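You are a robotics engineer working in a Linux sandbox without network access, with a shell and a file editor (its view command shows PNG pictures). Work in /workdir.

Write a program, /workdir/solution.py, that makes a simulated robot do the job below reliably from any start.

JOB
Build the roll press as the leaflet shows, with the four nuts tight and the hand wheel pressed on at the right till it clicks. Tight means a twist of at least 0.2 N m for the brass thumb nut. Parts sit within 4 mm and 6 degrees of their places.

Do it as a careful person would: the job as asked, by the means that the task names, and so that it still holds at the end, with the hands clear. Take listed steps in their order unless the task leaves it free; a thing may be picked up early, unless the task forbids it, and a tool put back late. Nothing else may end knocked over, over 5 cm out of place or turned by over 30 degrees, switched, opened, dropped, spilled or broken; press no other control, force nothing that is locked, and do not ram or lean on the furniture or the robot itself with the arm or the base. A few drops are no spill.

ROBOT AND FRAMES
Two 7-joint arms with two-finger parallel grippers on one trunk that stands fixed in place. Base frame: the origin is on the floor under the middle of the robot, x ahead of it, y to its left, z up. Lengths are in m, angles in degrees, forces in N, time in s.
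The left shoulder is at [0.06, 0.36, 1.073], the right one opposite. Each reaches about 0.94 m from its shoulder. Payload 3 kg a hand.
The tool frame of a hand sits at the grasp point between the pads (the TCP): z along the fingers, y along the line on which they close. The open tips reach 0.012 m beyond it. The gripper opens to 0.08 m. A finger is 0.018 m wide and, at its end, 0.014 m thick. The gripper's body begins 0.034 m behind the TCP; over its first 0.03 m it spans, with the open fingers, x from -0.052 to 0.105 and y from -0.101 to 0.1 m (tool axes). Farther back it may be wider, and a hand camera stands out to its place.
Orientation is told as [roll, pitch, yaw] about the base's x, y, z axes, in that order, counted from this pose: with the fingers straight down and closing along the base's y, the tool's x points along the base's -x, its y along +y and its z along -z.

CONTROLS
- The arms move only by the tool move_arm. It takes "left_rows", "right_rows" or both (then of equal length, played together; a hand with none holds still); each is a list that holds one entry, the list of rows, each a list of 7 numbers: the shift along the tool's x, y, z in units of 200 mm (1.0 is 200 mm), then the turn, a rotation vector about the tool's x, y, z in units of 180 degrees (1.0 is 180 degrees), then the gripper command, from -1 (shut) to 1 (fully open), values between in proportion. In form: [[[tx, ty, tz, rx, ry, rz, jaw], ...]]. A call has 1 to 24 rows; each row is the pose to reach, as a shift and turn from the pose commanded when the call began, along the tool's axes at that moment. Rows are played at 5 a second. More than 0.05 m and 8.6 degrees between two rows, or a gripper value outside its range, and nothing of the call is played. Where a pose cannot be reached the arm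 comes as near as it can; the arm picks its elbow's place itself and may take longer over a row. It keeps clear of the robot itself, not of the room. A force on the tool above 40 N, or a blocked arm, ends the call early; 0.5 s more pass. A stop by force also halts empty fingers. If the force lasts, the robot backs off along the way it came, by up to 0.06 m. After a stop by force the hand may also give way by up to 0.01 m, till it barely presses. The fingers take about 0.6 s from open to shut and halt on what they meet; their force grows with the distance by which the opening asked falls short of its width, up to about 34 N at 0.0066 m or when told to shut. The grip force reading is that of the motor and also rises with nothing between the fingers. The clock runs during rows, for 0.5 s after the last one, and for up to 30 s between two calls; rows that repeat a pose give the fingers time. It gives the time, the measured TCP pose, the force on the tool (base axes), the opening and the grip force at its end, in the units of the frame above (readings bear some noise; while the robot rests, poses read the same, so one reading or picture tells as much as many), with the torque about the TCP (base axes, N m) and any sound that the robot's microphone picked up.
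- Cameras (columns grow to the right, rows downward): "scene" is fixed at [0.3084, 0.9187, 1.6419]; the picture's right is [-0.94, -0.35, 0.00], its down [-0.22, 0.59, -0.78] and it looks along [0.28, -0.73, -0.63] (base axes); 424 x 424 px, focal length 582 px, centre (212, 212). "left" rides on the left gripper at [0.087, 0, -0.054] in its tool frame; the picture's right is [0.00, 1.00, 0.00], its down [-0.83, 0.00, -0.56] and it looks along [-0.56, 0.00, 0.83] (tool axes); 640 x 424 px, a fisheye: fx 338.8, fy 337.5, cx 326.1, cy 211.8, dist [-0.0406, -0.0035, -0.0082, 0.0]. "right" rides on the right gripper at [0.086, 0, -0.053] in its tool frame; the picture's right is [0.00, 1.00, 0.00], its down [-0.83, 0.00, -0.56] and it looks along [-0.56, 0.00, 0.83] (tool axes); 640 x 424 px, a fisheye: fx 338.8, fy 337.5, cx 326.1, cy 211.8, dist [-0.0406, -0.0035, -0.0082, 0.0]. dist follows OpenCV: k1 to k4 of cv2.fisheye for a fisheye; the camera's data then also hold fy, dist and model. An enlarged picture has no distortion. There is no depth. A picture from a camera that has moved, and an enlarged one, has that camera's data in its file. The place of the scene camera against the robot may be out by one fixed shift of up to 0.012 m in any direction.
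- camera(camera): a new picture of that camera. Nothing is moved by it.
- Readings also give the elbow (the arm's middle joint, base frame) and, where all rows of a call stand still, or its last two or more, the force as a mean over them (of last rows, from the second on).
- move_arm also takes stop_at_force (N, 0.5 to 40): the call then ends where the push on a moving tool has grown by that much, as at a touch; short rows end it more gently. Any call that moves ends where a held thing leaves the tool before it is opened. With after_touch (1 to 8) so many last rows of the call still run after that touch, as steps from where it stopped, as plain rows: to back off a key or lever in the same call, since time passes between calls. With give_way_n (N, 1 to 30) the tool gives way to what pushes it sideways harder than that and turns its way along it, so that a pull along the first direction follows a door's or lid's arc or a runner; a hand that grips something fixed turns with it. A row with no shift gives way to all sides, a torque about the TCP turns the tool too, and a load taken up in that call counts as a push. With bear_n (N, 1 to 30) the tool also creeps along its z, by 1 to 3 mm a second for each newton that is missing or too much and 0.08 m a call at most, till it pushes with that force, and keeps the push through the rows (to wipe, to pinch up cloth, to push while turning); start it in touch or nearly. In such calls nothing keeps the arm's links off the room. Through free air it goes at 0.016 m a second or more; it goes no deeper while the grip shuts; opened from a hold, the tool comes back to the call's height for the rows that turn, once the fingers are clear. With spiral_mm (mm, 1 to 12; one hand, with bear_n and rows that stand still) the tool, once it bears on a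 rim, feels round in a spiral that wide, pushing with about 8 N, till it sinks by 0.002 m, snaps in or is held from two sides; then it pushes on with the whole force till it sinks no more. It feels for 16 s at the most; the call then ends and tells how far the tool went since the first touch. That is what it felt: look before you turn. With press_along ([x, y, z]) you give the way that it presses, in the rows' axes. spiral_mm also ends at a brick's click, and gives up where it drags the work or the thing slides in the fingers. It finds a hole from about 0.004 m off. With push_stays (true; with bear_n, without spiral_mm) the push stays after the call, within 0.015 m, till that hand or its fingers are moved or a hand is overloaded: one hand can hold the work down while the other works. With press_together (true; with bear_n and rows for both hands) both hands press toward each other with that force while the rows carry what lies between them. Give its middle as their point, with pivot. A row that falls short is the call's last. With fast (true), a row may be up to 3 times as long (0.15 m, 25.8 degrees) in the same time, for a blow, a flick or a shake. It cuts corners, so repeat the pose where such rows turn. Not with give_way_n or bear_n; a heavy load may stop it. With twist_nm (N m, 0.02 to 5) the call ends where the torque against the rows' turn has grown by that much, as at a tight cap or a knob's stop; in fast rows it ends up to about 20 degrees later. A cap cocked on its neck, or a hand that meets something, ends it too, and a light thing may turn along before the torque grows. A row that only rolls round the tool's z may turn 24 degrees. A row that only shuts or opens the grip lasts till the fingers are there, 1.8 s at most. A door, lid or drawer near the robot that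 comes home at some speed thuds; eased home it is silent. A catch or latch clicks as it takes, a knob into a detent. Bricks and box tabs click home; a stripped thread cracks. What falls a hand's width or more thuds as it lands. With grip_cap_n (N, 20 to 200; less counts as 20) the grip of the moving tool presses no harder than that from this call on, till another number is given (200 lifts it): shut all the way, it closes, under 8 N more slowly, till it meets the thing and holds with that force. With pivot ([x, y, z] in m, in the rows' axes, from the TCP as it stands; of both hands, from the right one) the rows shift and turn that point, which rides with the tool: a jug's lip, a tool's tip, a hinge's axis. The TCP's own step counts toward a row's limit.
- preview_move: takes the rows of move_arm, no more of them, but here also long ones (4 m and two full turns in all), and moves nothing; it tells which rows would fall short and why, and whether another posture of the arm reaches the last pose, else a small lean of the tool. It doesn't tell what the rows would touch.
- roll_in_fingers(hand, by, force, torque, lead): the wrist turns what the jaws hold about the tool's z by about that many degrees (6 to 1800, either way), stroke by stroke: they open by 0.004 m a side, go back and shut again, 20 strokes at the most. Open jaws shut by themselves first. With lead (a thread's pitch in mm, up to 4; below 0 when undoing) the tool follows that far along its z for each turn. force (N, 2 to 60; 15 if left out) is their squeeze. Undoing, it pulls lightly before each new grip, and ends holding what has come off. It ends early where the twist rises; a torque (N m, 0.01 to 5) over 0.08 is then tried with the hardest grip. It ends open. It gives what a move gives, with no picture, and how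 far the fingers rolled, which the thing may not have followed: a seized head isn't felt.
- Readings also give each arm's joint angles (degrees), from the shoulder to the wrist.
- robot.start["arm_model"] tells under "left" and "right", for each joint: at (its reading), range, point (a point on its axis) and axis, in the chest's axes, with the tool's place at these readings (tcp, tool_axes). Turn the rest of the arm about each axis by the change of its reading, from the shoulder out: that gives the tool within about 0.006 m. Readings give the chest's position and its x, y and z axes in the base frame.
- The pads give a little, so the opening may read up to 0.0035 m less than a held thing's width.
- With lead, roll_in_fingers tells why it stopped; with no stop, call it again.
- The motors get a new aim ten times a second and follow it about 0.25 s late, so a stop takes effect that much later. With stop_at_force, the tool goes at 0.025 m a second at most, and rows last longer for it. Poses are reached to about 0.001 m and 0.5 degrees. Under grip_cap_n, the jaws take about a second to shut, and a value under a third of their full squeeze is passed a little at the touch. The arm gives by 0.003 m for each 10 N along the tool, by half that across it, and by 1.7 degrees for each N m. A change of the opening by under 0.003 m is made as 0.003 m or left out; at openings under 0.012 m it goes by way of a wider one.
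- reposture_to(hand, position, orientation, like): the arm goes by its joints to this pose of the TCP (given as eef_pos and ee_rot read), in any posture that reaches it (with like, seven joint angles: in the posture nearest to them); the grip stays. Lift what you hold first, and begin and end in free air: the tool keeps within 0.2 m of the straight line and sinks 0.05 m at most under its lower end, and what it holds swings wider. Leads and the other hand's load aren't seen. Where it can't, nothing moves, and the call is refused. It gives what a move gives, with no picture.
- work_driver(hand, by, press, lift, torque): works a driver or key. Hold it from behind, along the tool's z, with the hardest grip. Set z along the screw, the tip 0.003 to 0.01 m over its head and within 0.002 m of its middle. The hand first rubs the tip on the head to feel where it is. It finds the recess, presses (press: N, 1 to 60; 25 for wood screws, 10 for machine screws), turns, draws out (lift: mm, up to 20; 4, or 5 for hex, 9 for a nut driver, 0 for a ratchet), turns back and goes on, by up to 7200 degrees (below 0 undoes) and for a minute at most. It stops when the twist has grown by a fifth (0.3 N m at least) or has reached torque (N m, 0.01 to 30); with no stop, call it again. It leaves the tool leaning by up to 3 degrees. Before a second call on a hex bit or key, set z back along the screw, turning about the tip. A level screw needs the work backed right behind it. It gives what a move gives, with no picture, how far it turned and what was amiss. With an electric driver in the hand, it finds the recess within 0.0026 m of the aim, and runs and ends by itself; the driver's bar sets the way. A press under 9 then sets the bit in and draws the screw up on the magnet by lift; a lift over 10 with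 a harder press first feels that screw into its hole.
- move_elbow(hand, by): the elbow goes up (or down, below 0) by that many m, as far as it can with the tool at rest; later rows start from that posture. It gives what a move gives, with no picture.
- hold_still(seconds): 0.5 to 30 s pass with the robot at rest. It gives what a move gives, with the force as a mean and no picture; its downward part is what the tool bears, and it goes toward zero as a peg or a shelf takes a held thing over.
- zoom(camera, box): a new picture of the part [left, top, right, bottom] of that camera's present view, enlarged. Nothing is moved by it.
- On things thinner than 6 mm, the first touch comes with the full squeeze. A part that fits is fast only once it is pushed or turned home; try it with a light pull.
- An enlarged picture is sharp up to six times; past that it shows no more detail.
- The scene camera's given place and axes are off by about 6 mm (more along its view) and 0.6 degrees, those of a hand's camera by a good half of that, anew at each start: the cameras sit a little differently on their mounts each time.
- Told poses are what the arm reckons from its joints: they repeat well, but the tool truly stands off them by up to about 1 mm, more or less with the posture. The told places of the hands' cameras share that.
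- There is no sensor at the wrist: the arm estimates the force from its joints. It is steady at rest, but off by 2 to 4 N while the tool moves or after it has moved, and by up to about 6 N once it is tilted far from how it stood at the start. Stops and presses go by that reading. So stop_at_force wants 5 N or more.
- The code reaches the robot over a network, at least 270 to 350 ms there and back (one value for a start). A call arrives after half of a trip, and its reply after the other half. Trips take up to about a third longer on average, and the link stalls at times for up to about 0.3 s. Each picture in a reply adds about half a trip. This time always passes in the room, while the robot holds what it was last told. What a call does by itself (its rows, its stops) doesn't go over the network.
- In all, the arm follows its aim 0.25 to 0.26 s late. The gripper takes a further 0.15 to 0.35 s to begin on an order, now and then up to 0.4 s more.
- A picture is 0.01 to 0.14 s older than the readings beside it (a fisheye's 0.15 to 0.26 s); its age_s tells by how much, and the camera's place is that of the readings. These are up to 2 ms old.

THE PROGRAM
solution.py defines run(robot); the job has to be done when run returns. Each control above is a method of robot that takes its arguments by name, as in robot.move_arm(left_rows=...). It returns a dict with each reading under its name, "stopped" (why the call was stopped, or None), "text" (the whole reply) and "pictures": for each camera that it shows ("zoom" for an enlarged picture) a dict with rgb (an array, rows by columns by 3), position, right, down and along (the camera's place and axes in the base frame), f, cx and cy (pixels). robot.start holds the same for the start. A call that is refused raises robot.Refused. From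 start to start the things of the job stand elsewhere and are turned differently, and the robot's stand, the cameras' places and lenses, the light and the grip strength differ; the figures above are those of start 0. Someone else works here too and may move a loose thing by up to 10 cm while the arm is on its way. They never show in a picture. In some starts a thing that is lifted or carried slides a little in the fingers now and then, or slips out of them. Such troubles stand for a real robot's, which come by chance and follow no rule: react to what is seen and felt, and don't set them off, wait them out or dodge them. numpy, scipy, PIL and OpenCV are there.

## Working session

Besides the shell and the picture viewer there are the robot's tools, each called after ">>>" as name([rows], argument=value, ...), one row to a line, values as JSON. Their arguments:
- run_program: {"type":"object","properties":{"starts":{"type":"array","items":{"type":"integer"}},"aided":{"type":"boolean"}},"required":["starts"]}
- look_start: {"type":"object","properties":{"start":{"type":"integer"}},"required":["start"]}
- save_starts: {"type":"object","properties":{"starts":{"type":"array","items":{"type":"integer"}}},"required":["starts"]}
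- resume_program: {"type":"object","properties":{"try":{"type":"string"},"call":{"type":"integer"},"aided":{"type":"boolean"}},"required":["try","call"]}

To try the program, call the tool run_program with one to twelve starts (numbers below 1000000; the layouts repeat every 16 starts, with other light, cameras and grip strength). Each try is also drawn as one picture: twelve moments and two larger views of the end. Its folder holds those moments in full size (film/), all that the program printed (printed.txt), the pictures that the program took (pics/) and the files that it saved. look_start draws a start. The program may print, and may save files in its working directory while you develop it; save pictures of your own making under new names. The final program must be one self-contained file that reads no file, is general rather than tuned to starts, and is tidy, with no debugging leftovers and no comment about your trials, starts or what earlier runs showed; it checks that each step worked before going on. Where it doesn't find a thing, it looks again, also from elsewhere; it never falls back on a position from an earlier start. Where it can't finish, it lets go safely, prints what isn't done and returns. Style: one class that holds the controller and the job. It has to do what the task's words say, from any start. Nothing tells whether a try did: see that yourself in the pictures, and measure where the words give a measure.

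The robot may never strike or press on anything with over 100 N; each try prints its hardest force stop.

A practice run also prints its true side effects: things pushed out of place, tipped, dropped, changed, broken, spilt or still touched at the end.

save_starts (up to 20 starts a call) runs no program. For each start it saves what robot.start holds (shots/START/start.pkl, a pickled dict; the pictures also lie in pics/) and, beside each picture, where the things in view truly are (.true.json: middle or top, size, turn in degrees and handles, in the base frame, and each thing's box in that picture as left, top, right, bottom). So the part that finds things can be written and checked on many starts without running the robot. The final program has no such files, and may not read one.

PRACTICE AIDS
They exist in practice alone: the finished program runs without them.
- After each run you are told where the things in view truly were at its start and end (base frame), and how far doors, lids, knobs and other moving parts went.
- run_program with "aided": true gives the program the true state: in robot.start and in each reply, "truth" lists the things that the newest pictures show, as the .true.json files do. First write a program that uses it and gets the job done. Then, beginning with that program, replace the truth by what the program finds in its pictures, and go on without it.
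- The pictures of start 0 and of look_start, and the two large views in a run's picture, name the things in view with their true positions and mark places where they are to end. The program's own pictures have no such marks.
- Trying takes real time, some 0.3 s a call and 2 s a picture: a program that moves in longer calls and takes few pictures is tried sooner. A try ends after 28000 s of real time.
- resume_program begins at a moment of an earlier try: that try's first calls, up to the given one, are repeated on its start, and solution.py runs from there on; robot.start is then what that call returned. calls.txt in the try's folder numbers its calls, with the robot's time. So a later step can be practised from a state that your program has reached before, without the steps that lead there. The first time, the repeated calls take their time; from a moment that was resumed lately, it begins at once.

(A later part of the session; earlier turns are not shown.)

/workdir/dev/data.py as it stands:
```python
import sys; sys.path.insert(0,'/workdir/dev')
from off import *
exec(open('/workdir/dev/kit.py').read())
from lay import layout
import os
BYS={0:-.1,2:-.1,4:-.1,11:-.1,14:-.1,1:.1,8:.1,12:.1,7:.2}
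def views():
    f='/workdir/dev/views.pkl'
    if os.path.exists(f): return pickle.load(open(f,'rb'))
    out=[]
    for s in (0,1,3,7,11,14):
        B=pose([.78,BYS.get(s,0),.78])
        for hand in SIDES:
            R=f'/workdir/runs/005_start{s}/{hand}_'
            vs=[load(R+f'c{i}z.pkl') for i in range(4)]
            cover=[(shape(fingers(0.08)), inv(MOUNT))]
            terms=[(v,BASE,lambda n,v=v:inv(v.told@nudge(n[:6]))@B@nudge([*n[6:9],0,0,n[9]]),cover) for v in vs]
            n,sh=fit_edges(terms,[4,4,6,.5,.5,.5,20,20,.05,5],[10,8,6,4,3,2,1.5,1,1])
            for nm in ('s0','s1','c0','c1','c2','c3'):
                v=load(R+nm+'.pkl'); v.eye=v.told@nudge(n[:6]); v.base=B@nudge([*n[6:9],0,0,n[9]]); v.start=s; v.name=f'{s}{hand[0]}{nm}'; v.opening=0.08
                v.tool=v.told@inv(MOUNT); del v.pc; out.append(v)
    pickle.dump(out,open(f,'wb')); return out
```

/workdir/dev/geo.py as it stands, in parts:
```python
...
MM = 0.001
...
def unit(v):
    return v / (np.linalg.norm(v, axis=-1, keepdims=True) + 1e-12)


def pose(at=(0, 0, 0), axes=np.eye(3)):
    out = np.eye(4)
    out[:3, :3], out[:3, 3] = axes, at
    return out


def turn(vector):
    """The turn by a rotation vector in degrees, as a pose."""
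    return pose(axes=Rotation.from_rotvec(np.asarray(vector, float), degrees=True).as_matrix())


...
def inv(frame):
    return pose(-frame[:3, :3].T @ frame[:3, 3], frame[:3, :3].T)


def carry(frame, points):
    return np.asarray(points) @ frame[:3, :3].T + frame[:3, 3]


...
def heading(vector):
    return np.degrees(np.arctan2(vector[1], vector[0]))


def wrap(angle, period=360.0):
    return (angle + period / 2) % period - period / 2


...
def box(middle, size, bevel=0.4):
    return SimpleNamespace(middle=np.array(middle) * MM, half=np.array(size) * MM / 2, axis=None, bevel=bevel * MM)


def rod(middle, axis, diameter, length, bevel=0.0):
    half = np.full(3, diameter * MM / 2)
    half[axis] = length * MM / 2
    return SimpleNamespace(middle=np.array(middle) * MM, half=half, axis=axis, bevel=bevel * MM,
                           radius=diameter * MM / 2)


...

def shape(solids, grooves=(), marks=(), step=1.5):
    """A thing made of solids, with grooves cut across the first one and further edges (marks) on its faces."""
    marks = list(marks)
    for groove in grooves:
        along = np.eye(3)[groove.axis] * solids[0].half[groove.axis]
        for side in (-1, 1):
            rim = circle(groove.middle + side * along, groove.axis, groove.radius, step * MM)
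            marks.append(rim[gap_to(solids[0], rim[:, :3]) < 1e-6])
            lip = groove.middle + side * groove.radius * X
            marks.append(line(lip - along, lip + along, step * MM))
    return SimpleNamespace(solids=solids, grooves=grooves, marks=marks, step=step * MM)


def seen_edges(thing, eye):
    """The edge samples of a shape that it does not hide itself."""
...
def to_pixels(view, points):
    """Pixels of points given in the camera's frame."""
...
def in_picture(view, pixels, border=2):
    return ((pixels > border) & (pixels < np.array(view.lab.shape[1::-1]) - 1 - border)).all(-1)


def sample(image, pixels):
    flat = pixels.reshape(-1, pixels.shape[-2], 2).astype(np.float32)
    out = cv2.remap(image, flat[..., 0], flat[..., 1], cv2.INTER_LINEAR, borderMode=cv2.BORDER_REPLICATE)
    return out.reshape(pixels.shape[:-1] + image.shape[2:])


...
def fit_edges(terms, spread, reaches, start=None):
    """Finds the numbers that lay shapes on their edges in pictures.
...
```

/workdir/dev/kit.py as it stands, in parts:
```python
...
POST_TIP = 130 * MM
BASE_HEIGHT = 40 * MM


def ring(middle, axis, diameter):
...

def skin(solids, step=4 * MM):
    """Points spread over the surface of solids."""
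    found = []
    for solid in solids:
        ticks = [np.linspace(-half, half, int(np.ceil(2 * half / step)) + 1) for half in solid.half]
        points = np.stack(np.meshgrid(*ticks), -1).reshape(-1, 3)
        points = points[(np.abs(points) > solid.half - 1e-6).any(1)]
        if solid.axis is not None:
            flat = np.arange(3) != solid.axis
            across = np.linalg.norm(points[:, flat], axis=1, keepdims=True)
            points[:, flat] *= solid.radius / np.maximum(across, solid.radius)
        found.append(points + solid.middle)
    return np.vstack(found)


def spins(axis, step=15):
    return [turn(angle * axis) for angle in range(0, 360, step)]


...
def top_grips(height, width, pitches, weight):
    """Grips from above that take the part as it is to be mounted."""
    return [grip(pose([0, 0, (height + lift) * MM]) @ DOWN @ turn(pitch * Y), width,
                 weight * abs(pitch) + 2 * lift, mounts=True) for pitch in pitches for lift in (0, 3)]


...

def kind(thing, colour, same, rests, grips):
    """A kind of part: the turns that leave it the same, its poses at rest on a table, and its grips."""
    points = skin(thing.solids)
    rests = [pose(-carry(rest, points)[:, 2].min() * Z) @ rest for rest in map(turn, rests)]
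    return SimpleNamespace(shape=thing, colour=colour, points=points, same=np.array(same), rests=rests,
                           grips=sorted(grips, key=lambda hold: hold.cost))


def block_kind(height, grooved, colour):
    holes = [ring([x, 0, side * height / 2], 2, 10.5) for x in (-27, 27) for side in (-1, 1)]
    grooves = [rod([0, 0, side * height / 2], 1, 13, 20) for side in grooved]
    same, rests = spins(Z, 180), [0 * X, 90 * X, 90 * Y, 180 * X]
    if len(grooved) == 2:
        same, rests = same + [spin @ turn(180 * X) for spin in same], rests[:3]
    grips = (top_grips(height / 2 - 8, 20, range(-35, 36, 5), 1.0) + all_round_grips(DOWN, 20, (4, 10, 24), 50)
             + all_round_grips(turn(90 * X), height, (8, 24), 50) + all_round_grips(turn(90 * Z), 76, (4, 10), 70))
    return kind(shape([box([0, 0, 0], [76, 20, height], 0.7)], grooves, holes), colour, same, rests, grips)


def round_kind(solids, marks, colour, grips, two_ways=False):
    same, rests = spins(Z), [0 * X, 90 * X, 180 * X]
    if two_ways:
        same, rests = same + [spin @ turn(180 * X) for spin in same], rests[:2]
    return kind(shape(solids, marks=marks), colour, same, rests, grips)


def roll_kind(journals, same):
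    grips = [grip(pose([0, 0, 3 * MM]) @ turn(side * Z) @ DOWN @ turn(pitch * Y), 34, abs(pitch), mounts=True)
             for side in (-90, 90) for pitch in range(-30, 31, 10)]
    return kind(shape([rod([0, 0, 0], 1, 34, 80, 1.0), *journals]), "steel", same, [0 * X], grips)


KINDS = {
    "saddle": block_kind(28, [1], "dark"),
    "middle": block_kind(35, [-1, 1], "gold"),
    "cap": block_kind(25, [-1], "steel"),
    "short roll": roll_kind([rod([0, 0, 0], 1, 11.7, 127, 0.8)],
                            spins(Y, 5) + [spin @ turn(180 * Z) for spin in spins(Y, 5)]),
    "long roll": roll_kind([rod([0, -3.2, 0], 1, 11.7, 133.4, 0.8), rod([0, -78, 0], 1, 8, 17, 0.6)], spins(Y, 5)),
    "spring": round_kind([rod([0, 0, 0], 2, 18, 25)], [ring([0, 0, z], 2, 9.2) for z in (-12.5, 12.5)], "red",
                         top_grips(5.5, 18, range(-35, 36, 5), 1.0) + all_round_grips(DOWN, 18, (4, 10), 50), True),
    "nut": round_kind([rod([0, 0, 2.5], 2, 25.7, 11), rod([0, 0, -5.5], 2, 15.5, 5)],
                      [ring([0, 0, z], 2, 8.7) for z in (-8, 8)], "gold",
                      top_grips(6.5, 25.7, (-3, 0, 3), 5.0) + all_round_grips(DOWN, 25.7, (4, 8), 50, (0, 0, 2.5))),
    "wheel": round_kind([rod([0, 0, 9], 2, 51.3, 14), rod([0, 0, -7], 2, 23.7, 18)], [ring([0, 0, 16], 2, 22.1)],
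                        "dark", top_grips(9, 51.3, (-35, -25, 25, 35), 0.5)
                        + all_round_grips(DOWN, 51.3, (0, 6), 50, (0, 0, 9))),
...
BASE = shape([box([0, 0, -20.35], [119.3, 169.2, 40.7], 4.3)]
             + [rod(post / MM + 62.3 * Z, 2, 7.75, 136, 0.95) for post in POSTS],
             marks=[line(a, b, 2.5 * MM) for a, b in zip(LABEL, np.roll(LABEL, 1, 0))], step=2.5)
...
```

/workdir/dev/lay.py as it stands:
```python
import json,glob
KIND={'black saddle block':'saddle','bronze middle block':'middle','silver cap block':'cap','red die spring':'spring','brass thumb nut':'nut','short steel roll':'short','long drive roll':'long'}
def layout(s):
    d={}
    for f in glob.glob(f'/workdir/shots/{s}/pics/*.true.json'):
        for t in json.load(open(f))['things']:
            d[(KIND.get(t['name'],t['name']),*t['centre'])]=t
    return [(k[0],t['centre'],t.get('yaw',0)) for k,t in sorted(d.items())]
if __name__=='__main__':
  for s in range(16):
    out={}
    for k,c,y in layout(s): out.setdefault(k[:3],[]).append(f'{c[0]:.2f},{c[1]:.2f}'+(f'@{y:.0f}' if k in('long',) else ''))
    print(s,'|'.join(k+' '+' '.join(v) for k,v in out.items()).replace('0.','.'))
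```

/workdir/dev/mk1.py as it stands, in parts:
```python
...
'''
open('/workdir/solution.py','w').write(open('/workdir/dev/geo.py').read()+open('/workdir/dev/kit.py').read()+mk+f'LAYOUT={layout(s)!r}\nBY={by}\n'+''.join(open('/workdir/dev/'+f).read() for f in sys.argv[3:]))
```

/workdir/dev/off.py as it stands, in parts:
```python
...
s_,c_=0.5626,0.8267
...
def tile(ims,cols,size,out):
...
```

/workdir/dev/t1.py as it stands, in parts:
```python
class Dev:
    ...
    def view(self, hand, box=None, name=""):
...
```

View /workdir/v/m.png

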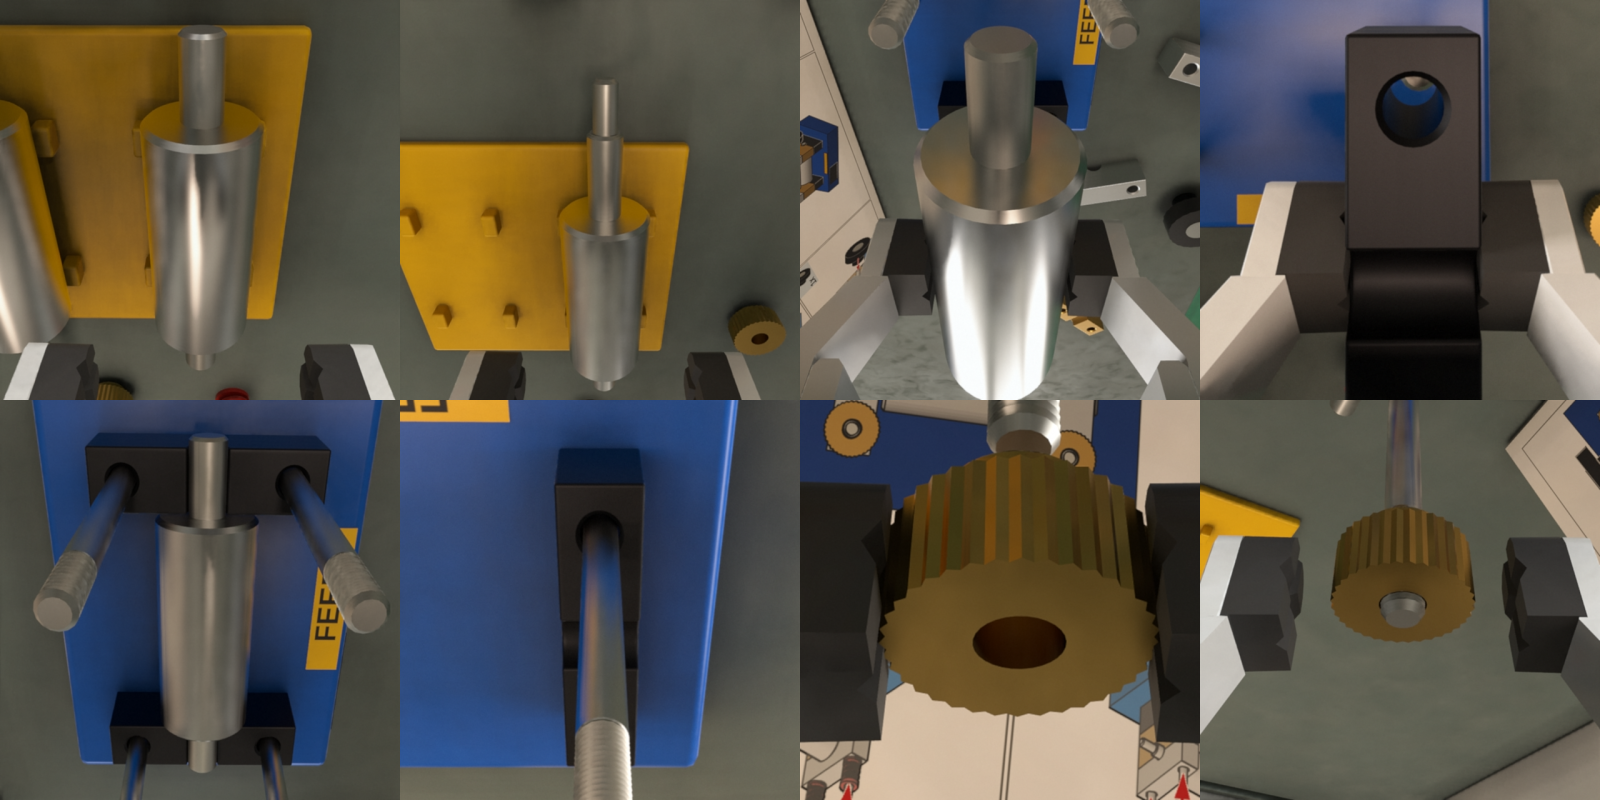

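```bash
cd /workdir; python3 - <<'E'
s=open('/workdir/dev/kit.py').read()
s=s.replace('''def kind(thing, colour, same, rests, grips):
    """A kind of part: the turns that leave it the same, its poses at rest on a table, and its grips."""
    points = skin(thing.solids)
    rests = [pose(-carry(rest, points)[:, 2].min() * Z) @ rest for rest in map(turn, rests)]
    return SimpleNamespace(shape=thing, colour=colour, points=points, same=np.array(same), rests=rests,
                           grips=sorted(grips, key=lambda hold: hold.cost))
''','''def kind(thing, colours, same, rests, grips):
    """A kind of part: how much each colour speaks for it, the turns that leave it the same, its grips, and its
    poses at rest on a table, each with the yaw after which it looks the same again. The first is upright."""
    points = skin(thing.solids)
    rests = [(pose(-carry(turn(rest), points)[:, 2].min() * Z) @ turn(rest), period) for rest, period in rests]
    weights = np.array([colours.get(colour, -1.0) for colour in range(HIDDEN)] + [0.0], np.float32)
    return SimpleNamespace(shape=thing, weights=weights, points=points, same=np.array(same), rests=rests, grips=grips)
''')
s=s.replace("def block_kind(height, grooved, colour):","def block_kind(height, grooved, colours):")
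s=s.replace("same, rests = spins(Z, 180), [0 * X, 90 * X, 90 * Y, 180 * X]","same, rests = spins(Z, 180), [(0 * X, 180), (90 * X, 360), (90 * Y, 360), (180 * X, 180)]")
s=s.replace("for spin in same], rests[:3]","for spin in same], [(rest, 180) for rest, _ in rests[:3]]")
s=s.replace("grooves, holes), colour,","grooves, holes), colours,")
s=s.replace('''def round_kind(solids, marks, colour, grips, two_ways=False):
    same, rests = spins(Z), [0 * X, 90 * X, 180 * X]
    if two_ways:
        same, rests = same + [spin @ turn(180 * X) for spin in same], rests[:2]
    return kind(shape(solids, marks=marks), colour, same, rests, grips)''','''def round_kind(solids, marks, colours, grips):
    same, rests = spins(Z), [(0 * X, 1), (90 * X, 360), (180 * X, 1)]
    if len(solids) == 1:
        same, rests = same + [spin @ turn(180 * X) for spin in same], [(0 * X, 1), (90 * X, 180)]
    return kind(shape(solids, marks=marks), colours, same, rests, grips)''')
s=s.replace('''def roll_kind(journals, same):''','''def roll_kind(journals, period):
    same = [spin @ end for spin in spins(Y, 3) for end in spins(Z, period)]''')
s=s.replace('''"steel", same, [0 * X], grips)''','''{LIGHT: 1, DARK: 0.3, PLAIN: -0.2, YELLOW: -0.2},
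                same, [(0 * X, period)], grips)''')
s=s.replace('''block_kind(28, [1], "dark")''','''block_kind(28, [1], {DARK: 1, PLAIN: -0.5})''').replace('''block_kind(35, [-1, 1], "gold")''','''block_kind(35, [-1, 1], {GOLD: 1, DARK: 0})''').replace('''block_kind(25, [-1], "steel")''','''block_kind(25, [-1], {LIGHT: 1, DARK: 0.2, PLAIN: -0.2})''')
s=s.replace('''roll_kind([rod([0, 0, 0], 1, 11.7, 127, 0.8)],
                            spins(Y, 5) + [spin @ turn(180 * Z) for spin in spins(Y, 5)]),''','''roll_kind([rod([0, 0, 0], 1, 11.7, 127, 0.8)], 180),''').replace("17, 0.6)], spins(Y, 5))","17, 0.6)], 360)")
s=s.replace('''(-12.5, 12.5)], "red",''','''(-12.5, 12.5)],
                         {RED: 1, DARK: 0},''').replace("(4, 10), 50), True),","(4, 10), 50)),")
s=s.replace('''(-8, 8)], "gold",''','''(-8, 8)], {GOLD: 1, DARK: 0, LIGHT: 0},''').replace('''                        "dark", top_grips(9''','''                        {DARK: 1, LIGHT: 0.3, PLAIN: -0.3}, top_grips(9''')
s=s.replace("BASE_HEIGHT = 40 * MM\n","BASE_HEIGHT = 40 * MM\nPLAIN, DARK, LIGHT, GOLD, RED, BLUE, YELLOW, OTHER, PAPER, HIDDEN = range(10)\n")
open('/workdir/dev/kit.py','w').write(s)
E
cat > dev/see.py <<'E'


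# ---------------------------------------------------------------- finding things on the table

CELL = 2 * MM
CELLS = np.stack(np.meshgrid(np.arange(0.44, 1.12, CELL), np.arange(-0.86, 0.86, CELL), indexing="ij"), -1)


def cells_at(height):
    return np.dstack([CELLS, np.full(CELLS.shape[:2], height)])


def cast(eye, points, height):
    """Where the rays from the eye through points meet a level plane."""
    return eye + (points - eye) * ((eye[2] - height) / np.maximum(eye[2] - points[..., 2:], 1e-3))


def paint(image, spots, value=1):
    """Fills the convex hull of spots given as (column, row)."""
    hull = cv2.convexHull(np.round(np.clip(spots, -2000, 2000) * 8).astype(np.int32))
    cv2.fillConvexPoly(image, hull, value, shift=3)


def swell(mask, cells):
    return cv2.dilate(mask.astype(np.uint8), cv2.getStructuringElement(cv2.MORPH_ELLIPSE, (2 * cells + 1,) * 2)) > 0


def patches(mask, least, most=np.inf):
    """The solid patches of a mask whose area, in square mm, lies between two bounds."""
    mask = cv2.morphologyEx(mask.astype(np.uint8), cv2.MORPH_OPEN, np.ones((3, 3), np.uint8))
    count, numbers, stats, _ = cv2.connectedComponentsWithStats(swell(mask, 1).astype(np.uint8))
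    return [numbers == n for n in range(1, count) if least < stats[n, cv2.CC_STAT_AREA] * (CELL / MM) ** 2 < most]


def hull_of(mask):
    out = np.zeros(mask.shape, np.uint8)
    paint(out, np.argwhere(mask)[:, ::-1])
    return out > 0


def label_table(view, height, covers):
    """The colour class that a picture shows at each cell of the table's plane."""
    hidden = np.zeros(view.rgb.shape[:2], np.uint8)
    for thing, frame in covers:
        for points in thing.hulls:
            paint(hidden, to_pixels(view, carry(inv(view.eye) @ frame, points)))
    points = carry(inv(view.eye), cells_at(height))
    pixels = to_pixels(view, points)
    seen = (in_picture(view, pixels) & (unit(points)[..., 2] > 0.55)
            & (np.linalg.norm(CELLS - view.eye[:2, 3], axis=-1) < 1.5 * (view.eye[2, 3] - height))
            & (sample(swell(hidden, 3).astype(np.uint8), pixels) == 0))
    log = np.log(sample(cv2.GaussianBlur(view.rgb.astype(np.float32), (0, 0), 0.7), pixels) + 4)
    tone = np.dstack([log.mean(2), log[..., 0] - log[..., 1], log[..., 1] - log[..., 2]])
    grey = seen & (np.abs(tone[..., 1]) < 0.17) & (np.abs(tone[..., 2] - 0.12) < 0.2)
    if grey.sum() < 100:
        return np.full(seen.shape, HIDDEN, np.uint8)
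    typical = table = np.median(tone[grey], 0)
    coarse, back = np.s_[::5, ::5], seen.shape[::-1]
    for slack in (0.35, 0.2, 0.15):
        misfit = ((tone - table)[coarse] / [slack, 0.08, 0.1]) ** 2
        weight = (seen[coarse] * np.exp(-misfit.sum(2)))[..., None]
        smooth = cv2.GaussianBlur(np.dstack([weight * tone[coarse], weight]), (0, 0), 2.5)
        table = cv2.resize((smooth[..., :3] + 0.01 * typical) / (smooth[..., 3:] + 0.01), back)
    bright, red, warm = np.moveaxis(tone - table, -1, 0)
    tests = {HIDDEN: ~seen, RED: (red > 0.55) & (warm < 0.5), BLUE: warm < -0.45, OTHER: red < -0.22,
             GOLD: (warm > 0.22) & (red > -0.05), DARK: bright < -0.27, LIGHT: bright > 0.24}
    labels = np.select(list(tests.values()), list(tests), PLAIN).astype(np.uint8)
    for cradle in patches((labels == GOLD) & (warm > 0.95), 3500):
        labels[hull_of(cradle) & seen] = LIGHT
        labels[swell(cradle, 1) & (warm > 0.6) & seen] = YELLOW
    for sheet in patches((bright > 0.24) & seen & (labels != YELLOW) & (labels != OTHER), 16000):
        labels[ndimage.binary_fill_holes(swell(sheet, 2)) & seen] = PAPER
    return labels


def outline(thing, frame, eye, height, size):
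    """The cells that a thing hides from the eye, in a square centred on the cell behind its middle."""
    image = np.zeros((size, size), np.uint8)
    centre = cast(eye, frame[:3, 3], height)
    for points in thing.hulls:
        paint(image, (cast(eye, carry(frame, points), height) - centre)[:, 1::-1] / CELL + size // 2)
    return image


def cell_of(points):
    return np.round((points[..., :2] - CELLS[0, 0]) / CELL).astype(int)


def window(image, cell, size, outside):
    """The square of an image that is centred on a cell."""
    shift = np.float32([[1, 0, size // 2 - cell[1]], [0, 1, size // 2 - cell[0]]])
    return cv2.warpAffine(image, shift, (size, size), flags=cv2.INTER_NEAREST, borderValue=outside)


def match_outline(name, labels, blob, eye, height):
    """For each way that a kind can lie, the pose whose outline best covers its colours near a blob."""
    kind, spots = KINDS[name], np.argwhere(blob)
    cell = np.round(spots.mean(0)).astype(int)
    size = 2 * int(np.linalg.norm(kind.points, axis=1).max() * 1.4 / CELL + 4) + 1
    slack = max(np.ptp(spots, axis=0).max() // 2 - size // 5, 6)
    wide = size + 2 * slack
    worth = kind.weights[window(labels, cell, wide, HIDDEN)]
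    worth = np.where(window(swell(blob, 3).astype(np.uint8), cell, wide, 0), worth, np.minimum(worth, 0))
    found = []
    for number, (rest, period) in enumerate(kind.rests):
        level = height + rest[2, 3]
        at = cast(eye, np.array([*CELLS[tuple(cell)], height]), level) - rest[:3, 3]
        trials = []
        for yaw in range(0, min(period, 180), 6 if size > 40 else 15):
            frame = pose(at) @ turn(yaw * Z) @ rest
            gains = cv2.matchTemplate(worth, outline(kind.shape, frame, eye, height, size).astype(np.float32),
                                      cv2.TM_CCORR)
            trials.append((gains.max(), np.array(np.unravel_index(gains.argmax(), gains.shape)) - slack, yaw))
        gain, shift, yaw = max(trials, key=lambda trial: trial[0])
        at = cast(eye, np.array([*(CELLS[tuple(cell)] + shift * CELL), height]), level) - rest[:3, 3]
        found += [SimpleNamespace(name=name, rest=number, pose=pose(at) @ turn((yaw + half) * Z) @ rest, gain=gain)
                  for half in range(0, period, 180)]
    return found


def slide(frame, numbers):
    """A pose moved by x, y, z in mm and turned about the vertical by degrees."""
    return pose(frame[:3, 3] + np.asarray(numbers[:3]) * MM, turn(numbers[3] * Z)[:3, :3] @ frame[:3, :3])


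def in_camera(view, covers):
    return [(thing, inv(view.eye) @ frame) for thing, frame in covers]


def refine(part, view, labels, height, covers):
    """Fits a part's edges, and notes how well edges and colours bear it out. Gives the cells that it hides."""
    kind, eye, rough = KINDS[part.name], view.eye[:3, 3], part.pose
    term = view, kind.shape, lambda numbers: inv(view.eye) @ slide(rough, numbers), in_camera(view, covers)
    numbers, (hits,) = fit_edges([term], [6, 6, 0.01, 10], [5, 3.5, 2.5, 1.5, 1])
    part.pose = slide(rough, numbers)
    cells = np.zeros(labels.shape, np.uint8)
    for points in kind.shape.hulls:
        paint(cells, (cast(eye, carry(part.pose, points), height)[:, :2] - CELLS[0, 0])[:, ::-1] / CELL)
    inside, around = labels[cells > 0], labels[swell(cells, 5) & ~swell(cells, 2)]
    part.share = hits.mean()
    part.fill = kind.weights[inside].sum() / max(len(inside), 1)
    part.free = np.isin(around, (PLAIN, YELLOW)).sum() / max((around != HIDDEN).sum(), 1)
    part.whole = (inside != HIDDEN).sum() / max(len(inside), 1)
    part.merit = (part.share + 0.5 * part.fill + 0.5 * part.free + 0.04 * (part.rest == 0)) * len(inside) ** 0.3
    return cells > 0


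def find_parts(view, labels, height, covers):
    """The loose parts in a picture."""
    labels, eye, found = labels.copy(), view.eye[:3, 3], []
    for colours in ((RED,), (GOLD,), (DARK, LIGHT)):
        names = [name for name, kind in KINDS.items() if kind.weights.argmax() in colours]
        blobs = patches(np.isin(labels, colours), 200, 16000)
        while blobs:
            blob = blobs.pop()
            around = labels[swell(blob, 4) & ~swell(blob, 2)]
            if np.isin(around, (PLAIN, YELLOW)).mean() < 0.4:
                continue
            guesses = [guess for name in names for guess in match_outline(name, labels, blob, eye, height)]
            guesses.sort(key=lambda guess: -guess.gain)
            guesses = [guess for guess in guesses[:7] if guess.gain > max(0.7 * guesses[0].gain, 20)]
            tried = [(guess, refine(guess, view, labels, height, covers)) for guess in guesses]
            tried = [(part, cells) for part, cells in tried
                     if part.share > 0.35 and part.fill > 0.25 and part.free > 0.5]
            if tried:
                part, cells = max(tried, key=lambda entry: entry[0].merit)
                found.append(part)
                labels[swell(cells, 1) & (labels != HIDDEN)] = PLAIN
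                if (blob & cells).any():
                    blobs += patches(blob & ~swell(cells, 2), 200)
    return [part for part in found if part.whole > 0.8]
E
python3 - <<'E'
g=open('/workdir/dev/geo.py').read(); k=open('/workdir/dev/kit.py').read()
i=k.index('def skin('); j=k.index('def spins(')
sk=k[i:j]; k=k[:i]+k[j:]
g=g.replace('def shape(solids',sk+'def shape(solids')
g=g.replace("return SimpleNamespace(solids=solids, grooves=grooves, marks=marks, step=step * MM)","""hulls = [skin([solid], solid.half.max() if solid.axis is None else solid.radius / 2) for solid in solids]
    return SimpleNamespace(solids=solids, grooves=grooves, marks=marks, hulls=hulls, step=step * MM)""")
open('/workdir/dev/geo.py','w').write(g); open('/workdir/dev/kit.py','w').write(k)
E
cat > dev/an3.py <<'E'
from data import *
import time
exec(open('/workdir/dev/see.py').read())
PAL=np.array([[110,110,110],[20,20,20],[255,255,255],[30,140,200],[0,0,255],[255,60,0],[0,230,230],[0,120,0],[200,170,255],[70,40,70]],np.uint8)
def gripper_cover(opening):
    return shape([box([0, side * (opening / MM / 2 + out), z], size) for side in (-1, 1)
            for out, z, size in ((8, 1.5, [22, 20, 25]), (22, -28, [26, 30, 40]))]+[box([0,0,-47],[46,204,26])])
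def show(v,L,parts,h):
    im=PAL[L].copy()
    for p in parts:
        e=seen_edges(KINDS[p.name].shape,(inv(p.pose)@v.eye)[:3,3])
        for q in cell_of(cast(v.eye[:3,3],carry(p.pose,e[:,:3]),h)):
            if 0<=q[0]<im.shape[0] and 0<=q[1]<im.shape[1]: im[q[0],q[1]]=(0,255,0)
    r=np.argwhere(L!=HIDDEN); lo,hi=r.min(0),r.max(0); return im[lo[0]:hi[0],lo[1]:hi[1]]
if __name__=='__main__':
  V=views(); ims=[]; tot=[0,0,0]
  for v in V:
    if not any(a in v.name for a in sys.argv[1:]): continue
    t=time.time(); covers=[(BASE,v.base),(gripper_cover(.08),v.tool)]
    L=label_table(v,.74,covers); t1=time.time()-t
    parts=find_parts(v,L,.74,covers); t=time.time()-t
    T=layout(v.start); out=[]; used=set()
    for p in parts:
        d=[np.linalg.norm(p.pose[:2,3]-c[:2]) for k,c,y in T]; i=int(np.argmin(d)); k,c,y=T[i]
        ye=wrap(heading(p.pose[:3,0])-y-(180 if 'roll' in p.name else 90),KINDS[p.name].rests[0][1])
        ok=d[i]<.005 and p.name.startswith(k) and p.rest==0 and abs(ye)<4
        if d[i]<.02: used.add(i)
        if p.name=='wheel' and d[i]>.03 and p.rest==0: out.append(f'W({p.pose[0,3]:.2f},{p.pose[1,3]:.2f})'); continue
        tot[0 if ok else 1]+=1
        if not ok: out.append(f'BAD {p.name}/{p.rest}({p.pose[0,3]:.2f},{p.pose[1,3]:.2f}) {k if d[i]<.03 else "-"} d{d[i]*1000:.0f} y{ye:.0f} s{p.share:.2f} f{p.fill:.2f} r{p.free:.2f} w{p.whole:.2f};')
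    for i,(k,c,y) in enumerate(T):
        w=window(L,cell_of(cast(v.eye[:3,3],np.array(c),.74)),41 if k not in('nut','spring') else 19,HIDDEN)
        if i not in used and (w==HIDDEN).mean()<.03: out.append(f'MISS {k}({c[0]:.2f},{c[1]:.2f});'); tot[2]+=1
    print(v.name,f'{t1:.1f}/{t:.1f}s',len(parts),' '.join(out))
    ims.append(show(v,L,parts,.74))
  print(tot); tile(ims[:8],2,760,'/workdir/v/m.png')
E
cd dev; python3 an3.py 0ls1 0rs1 3ls1 3rs1 7ls1 7rs1
```

```text
0ls1 0.1/4.1s 13 BAD long roll/0(0.97,0.04) - d108 y-16 s0.39 f0.55 r0.72 w0.85; W(0.66,0.14)
0rs1 0.1/5.6s 21 BAD nut/1(0.90,-0.34) - d44 y0 s0.71 f0.55 r0.56 w1.00; BAD middle/0(0.86,-0.36) - d40 y4 s0.48 f0.60 r0.69 w0.96; BAD long roll/0(0.83,-0.39) long d9 y-1 s0.54 f0.28 r0.93 w0.93; W(0.66,0.13) BAD cap/1(0.53,-0.20) - d88 y85 s0.53 f0.33 r0.80 w1.00; BAD short roll/0(0.52,-0.34) - d61 y-58 s0.39 f0.92 r0.60 w1.00; BAD cap/2(0.53,-0.25) - d93 y-76 s0.72 f0.79 r0.88 w1.00; BAD cap/1(0.52,-0.43) - d103 y18 s0.62 f0.50 r0.72 w1.00;
3ls1 0.1/4.8s 18 BAD long roll/0(0.98,0.10) - d93 y137 s0.38 f0.53 r0.78 w0.82; BAD long roll/0(0.85,-0.26) long d9 y0 s0.60 f0.67 r0.96 w0.93; W(0.66,0.23) BAD cap/1(0.53,0.10) - d139 y67 s0.46 f0.90 r0.66 w1.00; BAD cap/2(0.53,0.15) - d165 y87 s0.53 f0.66 r0.55 w1.00;
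3rs1 0.1/4.0s 15 BAD nut/0(0.91,-0.20) - d53 y0 s0.52 f0.27 r0.77 w1.00; BAD cap/0(0.93,-0.25) short d18 y-1 s0.49 f0.28 r0.94 w1.00; BAD cap/0(0.85,-0.27) long d9 y-1 s0.67 f0.58 r0.87 w1.00; BAD wheel/1(0.66,0.22) - d125 y0 s0.58 f0.72 r0.79 w1.00;
7ls1 0.1/5.4s 17 BAD long roll/0(0.79,-0.12) long d8 y0 s0.79 f0.65 r0.96 w1.00; W(0.63,0.40) BAD long roll/0(0.53,-0.04) - d75 y44 s0.40 f0.78 r0.85 w1.00; BAD short roll/0(0.52,0.11) - d126 y-68 s0.37 f0.76 r0.80 w1.00;
7rs1 0.1/4.5s 17 BAD nut/1(0.82,-0.03) - d54 y-0 s0.54 f0.77 r0.79 w1.00; BAD middle/1(0.76,-0.11) - d37 y0 s0.66 f0.47 r0.81 w1.00; BAD nut/1(0.79,-0.16) - d35 y-0 s0.61 f0.67 r0.95 w1.00; BAD long roll/0(0.94,0.14) - d232 y-110 s0.41 f0.45 r0.68 w0.87; BAD saddle/3(0.72,0.45) saddle d0 y-0 s0.97 f0.83 r1.00 w1.00; W(0.64,0.40) MISS long(0.80,-0.12); MISS short(0.84,-0.08);
[72, 24, 2]
```

View /workdir/v/m.png

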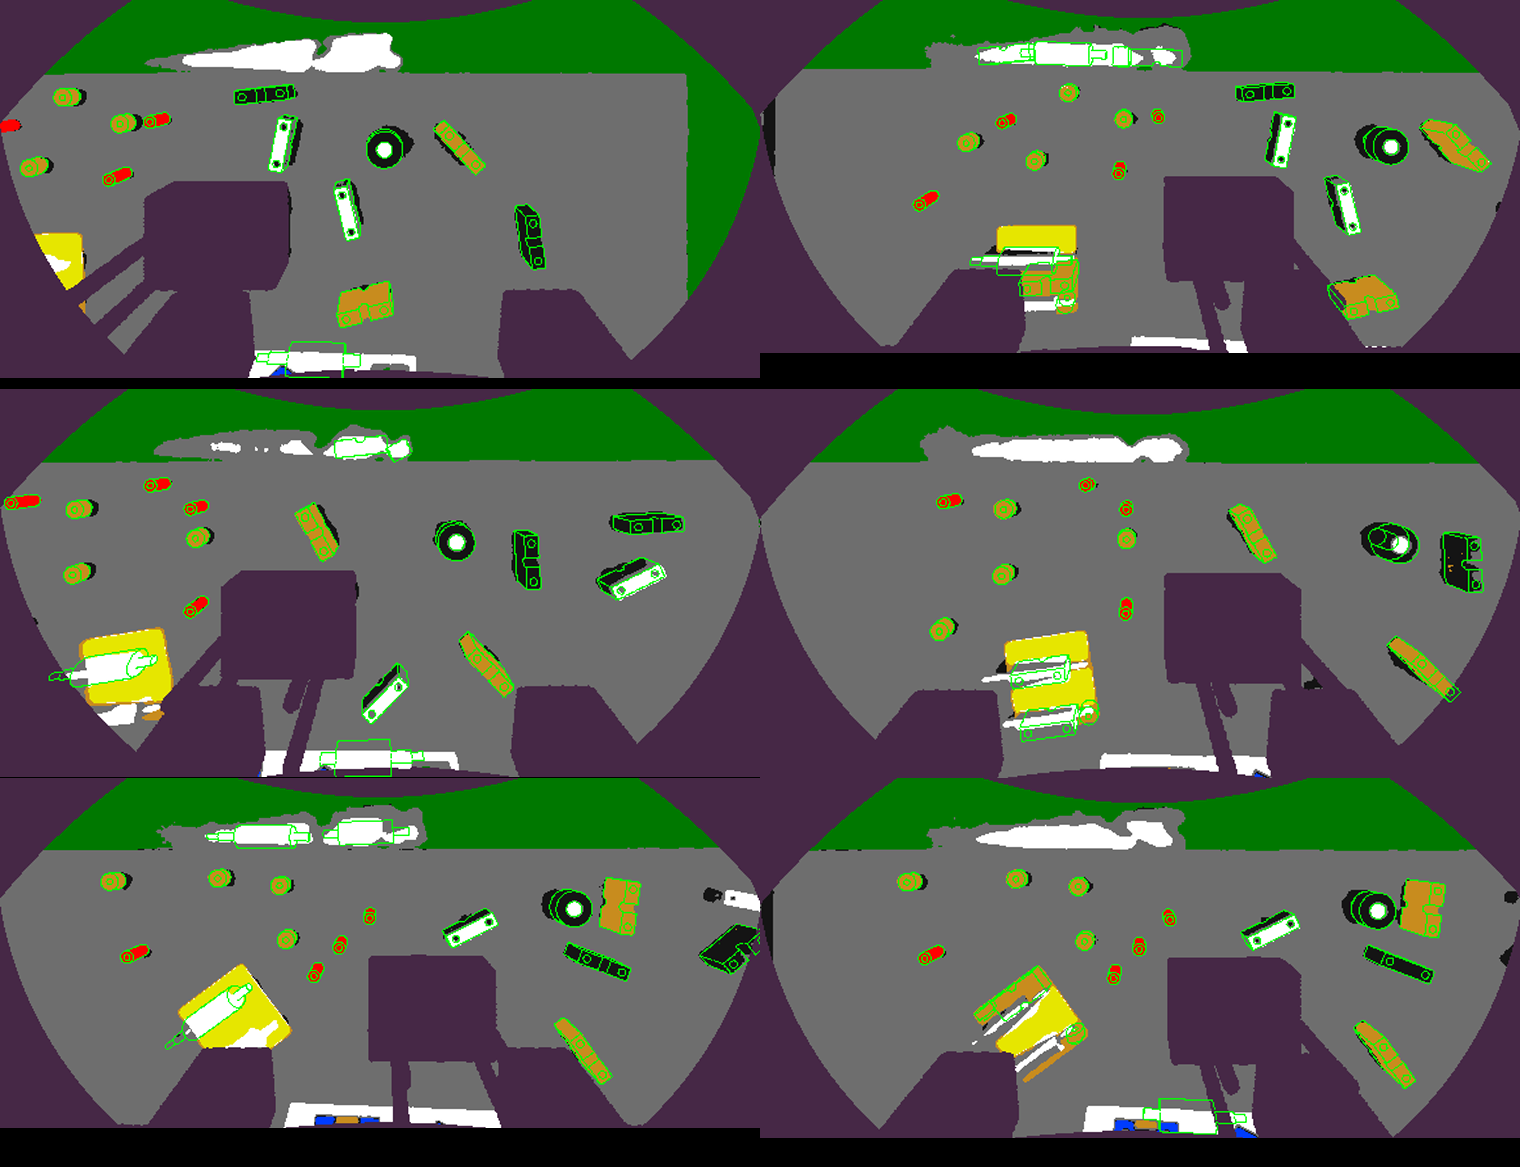

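```bash
cd /workdir; python3 - <<'E'
k=open('/workdir/dev/kit.py').read()
k=k.replace("PLAIN, DARK, LIGHT, GOLD, RED, BLUE, YELLOW, OTHER, PAPER, HIDDEN = range(10)","CRADLE_RISE = 6 * MM\nPLAIN, DARK, LIGHT, GOLD, RED, BLUE, YELLOW, FLOOR, STEEL, HIDDEN = range(10)")
k=k.replace("{LIGHT: 1, DARK: 0.3, PLAIN: -0.2, YELLOW: -0.2}","{LIGHT: 1, STEEL: 1, DARK: 0.3, PLAIN: -0.1, YELLOW: -0.1}")
open('/workdir/dev/kit.py','w').write(k)
s=open('/workdir/dev/see.py').read()
s=s.replace("OTHER: red","FLOOR: red")
i=s.index("    for cradle in patches("); j=s.index("def outline(")
s=s[:i]+'''    yellow = cv2.medianBlur(((labels == GOLD) & (warm > 1.05)).astype(np.uint8), 5) > 0
    for patch in patches(swell(yellow, 12), 0):
        if (patch & yellow).sum() * (CELL / MM) ** 2 > 2200:
            cradle = hull_of(patch & yellow)
            labels[swell(cradle, 3) & (labels == GOLD)] = YELLOW
            labels[cradle & seen & (warm < 0.6) & (labels != RED)] = STEEL
    return labels


'''+s[j:]
i=s.index("def refine(")
s=s[:i]+'''def refine(part, view, labels, height, covers):
    """Fits a part's edges, and notes how well edges and colours bear it out. Gives the cells that it hides."""
    kind, eye, rough = KINDS[part.name], view.eye[:3, 3], part.pose
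    term = view, kind.shape, lambda numbers: inv(view.eye) @ slide(rough, numbers), in_camera(view, covers)
    numbers, (hits,) = fit_edges([term], [6, 6, 0.01, 10], [5, 3, 2, 1.2, 1])
    part.pose, part.range = slide(rough, numbers), np.linalg.norm(rough[:3, 3] - eye)
    part.cell = cell_of(cast(eye, part.pose[:3, 3], height))
    part.cells = outline(kind.shape, part.pose, eye, height, 161) > 0
    near = window(labels, part.cell, 161, HIDDEN)
    inside, around = near[part.cells], near[swell(part.cells, 5) & ~swell(part.cells, 2)]
    part.share, part.fill, part.whole = hits.mean(), kind.weights[inside].mean(), (inside != HIDDEN).mean()
    part.free = np.isin(around, (PLAIN, YELLOW)).sum() / max((around != HIDDEN).sum(), 1)
    upright = 0.3 * part.range * (part.rest == 0)
    part.merit = (part.share + 0.5 * part.fill + 0.5 * part.free + upright) * len(inside) ** 0.3
    return part.share > 0.35 and part.fill > 0.2 and part.free > 0.5


def find_parts(view, labels, height, covers, bounds):
    """The loose parts in a picture, among the cells of a mask."""
    labels, eye, found = labels.copy(), view.eye[:3, 3], []
    for colours in ((RED,), (DARK, LIGHT, STEEL), (GOLD,)):
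        blobs = patches(np.isin(labels, colours), 200, 20000)
        while blobs:
            blob = blobs.pop()
            if bounds[blob].mean() < 0.5:
                continue
            names = [name for name, kind in KINDS.items() if kind.weights.argmax() in colours]
            rise = CRADLE_RISE * ((labels[blob] == STEEL).mean() > 0.2)
            guesses = [guess for name in names if "roll" in name or not rise
                       for guess in match_outline(name, labels, blob, eye, height, rise)]
            guesses.sort(key=lambda guess: -guess.gain)
            good = [guess for guess in guesses[:7] if guess.gain > max(0.7 * guesses[0].gain, 20)
                    and refine(guess, view, labels, height, covers)]
            if good:
                part = max(good, key=lambda guess: guess.merit)
                found.append(part)
                taken = np.zeros(labels.shape, np.uint8)
                paint(taken, np.argwhere(swell(part.cells, 2))[:, ::-1] + part.cell[::-1] - 80)
                labels[(taken > 0) & np.isin(labels, (*colours, GOLD))] = PLAIN
                if taken[blob].any():
                    blobs += patches(blob & (taken == 0), 200)
    return [part for part in found if part.whole > 0.8]
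'''
s=s.replace("def match_outline(name, labels, blob, eye, height):","def match_outline(name, labels, blob, eye, height, rise):").replace("level = height + rest[2, 3]","level = height + rise + rest[2, 3]")
s=s.replace("np.where(window(swell(blob, 3).astype(np.uint8), cell, wide, 0), worth","np.where(swell(window(blob.astype(np.uint8), cell, wide, 0), 8 if 'roll' in name else 3), worth")
open('/workdir/dev/see.py','w').write(s)
a=open('/workdir/dev/an3.py').read()
a=a.replace("find_parts(v,L,.74,covers)","find_parts(v,L,.74,covers,(CELLS[...,0]>.546)&(CELLS[...,0]<.96))")
open('/workdir/dev/an3.py','w').write(a)
E
cd dev; python3 -m cProfile -s tottime an3.py 0ls1 0rs1 3ls1 3rs1 7ls1 7rs1 | head -28 | cut -c1-260
```

```text
0ls1 0.1/3.1s 12 W(0.66,0.14)
0rs1 0.1/3.2s 15 BAD long roll/0(0.82,-0.39) long d9 y0 s0.57 f0.70 r0.97 w0.96; W(0.66,0.13)
3ls1 0.1/3.8s 15 BAD long roll/0(0.84,-0.26) long d15 y0 s0.60 f0.65 r0.98 w0.93; W(0.66,0.23)
3rs1 0.1/2.7s 14 BAD long roll/0(0.91,-0.25) short d3 y0 s0.46 f0.26 r0.94 w0.96; BAD long roll/0(0.84,-0.26) long d14 y-0 s0.55 f0.77 r0.97 w1.00; W(0.66,0.22)
7ls1 0.1/4.3s 15 BAD long roll/0(0.78,-0.11) long d19 y-1 s0.60 f0.63 r0.99 w1.00; W(0.63,0.40)
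7rs1 0.1/3.5s 15 BAD long roll/0(0.84,-0.08) short d7 y-7 s0.46 f0.30 r0.80 w0.81; BAD long roll/0(0.79,-0.11) long d13 y1 s0.61 f0.68 r1.00 w0.99; W(0.64,0.40)
[73, 7, 0]
         5872473 function calls (5856338 primitive calls) in 21.450 seconds

   Ordered by: internal time

   ncalls  tottime  percall  cumtime  percall filename:lineno(function)
    23551   10.744    0.000   10.744    0.000 {matchTemplate}
   181986    0.914    0.000    0.914    0.000 {method 'reduce' of 'numpy.ufunc' objects}
    22429    0.674    0.000    1.416    0.000 geo.py:80(hit_depth)
    58870    0.396    0.000    0.396    0.000 <string>:13(cast)
    12911    0.339    0.000    0.745    0.000 geo.py:188(to_pixels)
      398    0.332    0.001   13.397    0.034 <string>:96(match_outline)
    37570    0.300    0.000    0.435    0.000 geo.py:26(turn)
    47206    0.291    0.000    0.297    0.000 geo.py:39(carry)
    32511    0.289    0.000    0.289    0.000 {convexHull}
      367    0.244    0.001    6.012    0.016 geo.py:251(fit_edges)
     1835    0.225    0.000    0.890    0.000 geo.py:236(find_edges)
    23918    0.222    0.000    1.478    0.000 <string>:77(outline)
      502    0.211    0.000    0.211    0.000 {method 'nonzero' of 'numpy.ndarray' objects}
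   131312    0.211    0.000    0.284    0.000 _twodim_base_impl.py:176(eye)
     3178    0.207    0.000    1.503    0.000 geo.py:110(solid_edges)
        1    0.194    0.194    0.194    0.194 {built-in method _pickle.load}
```

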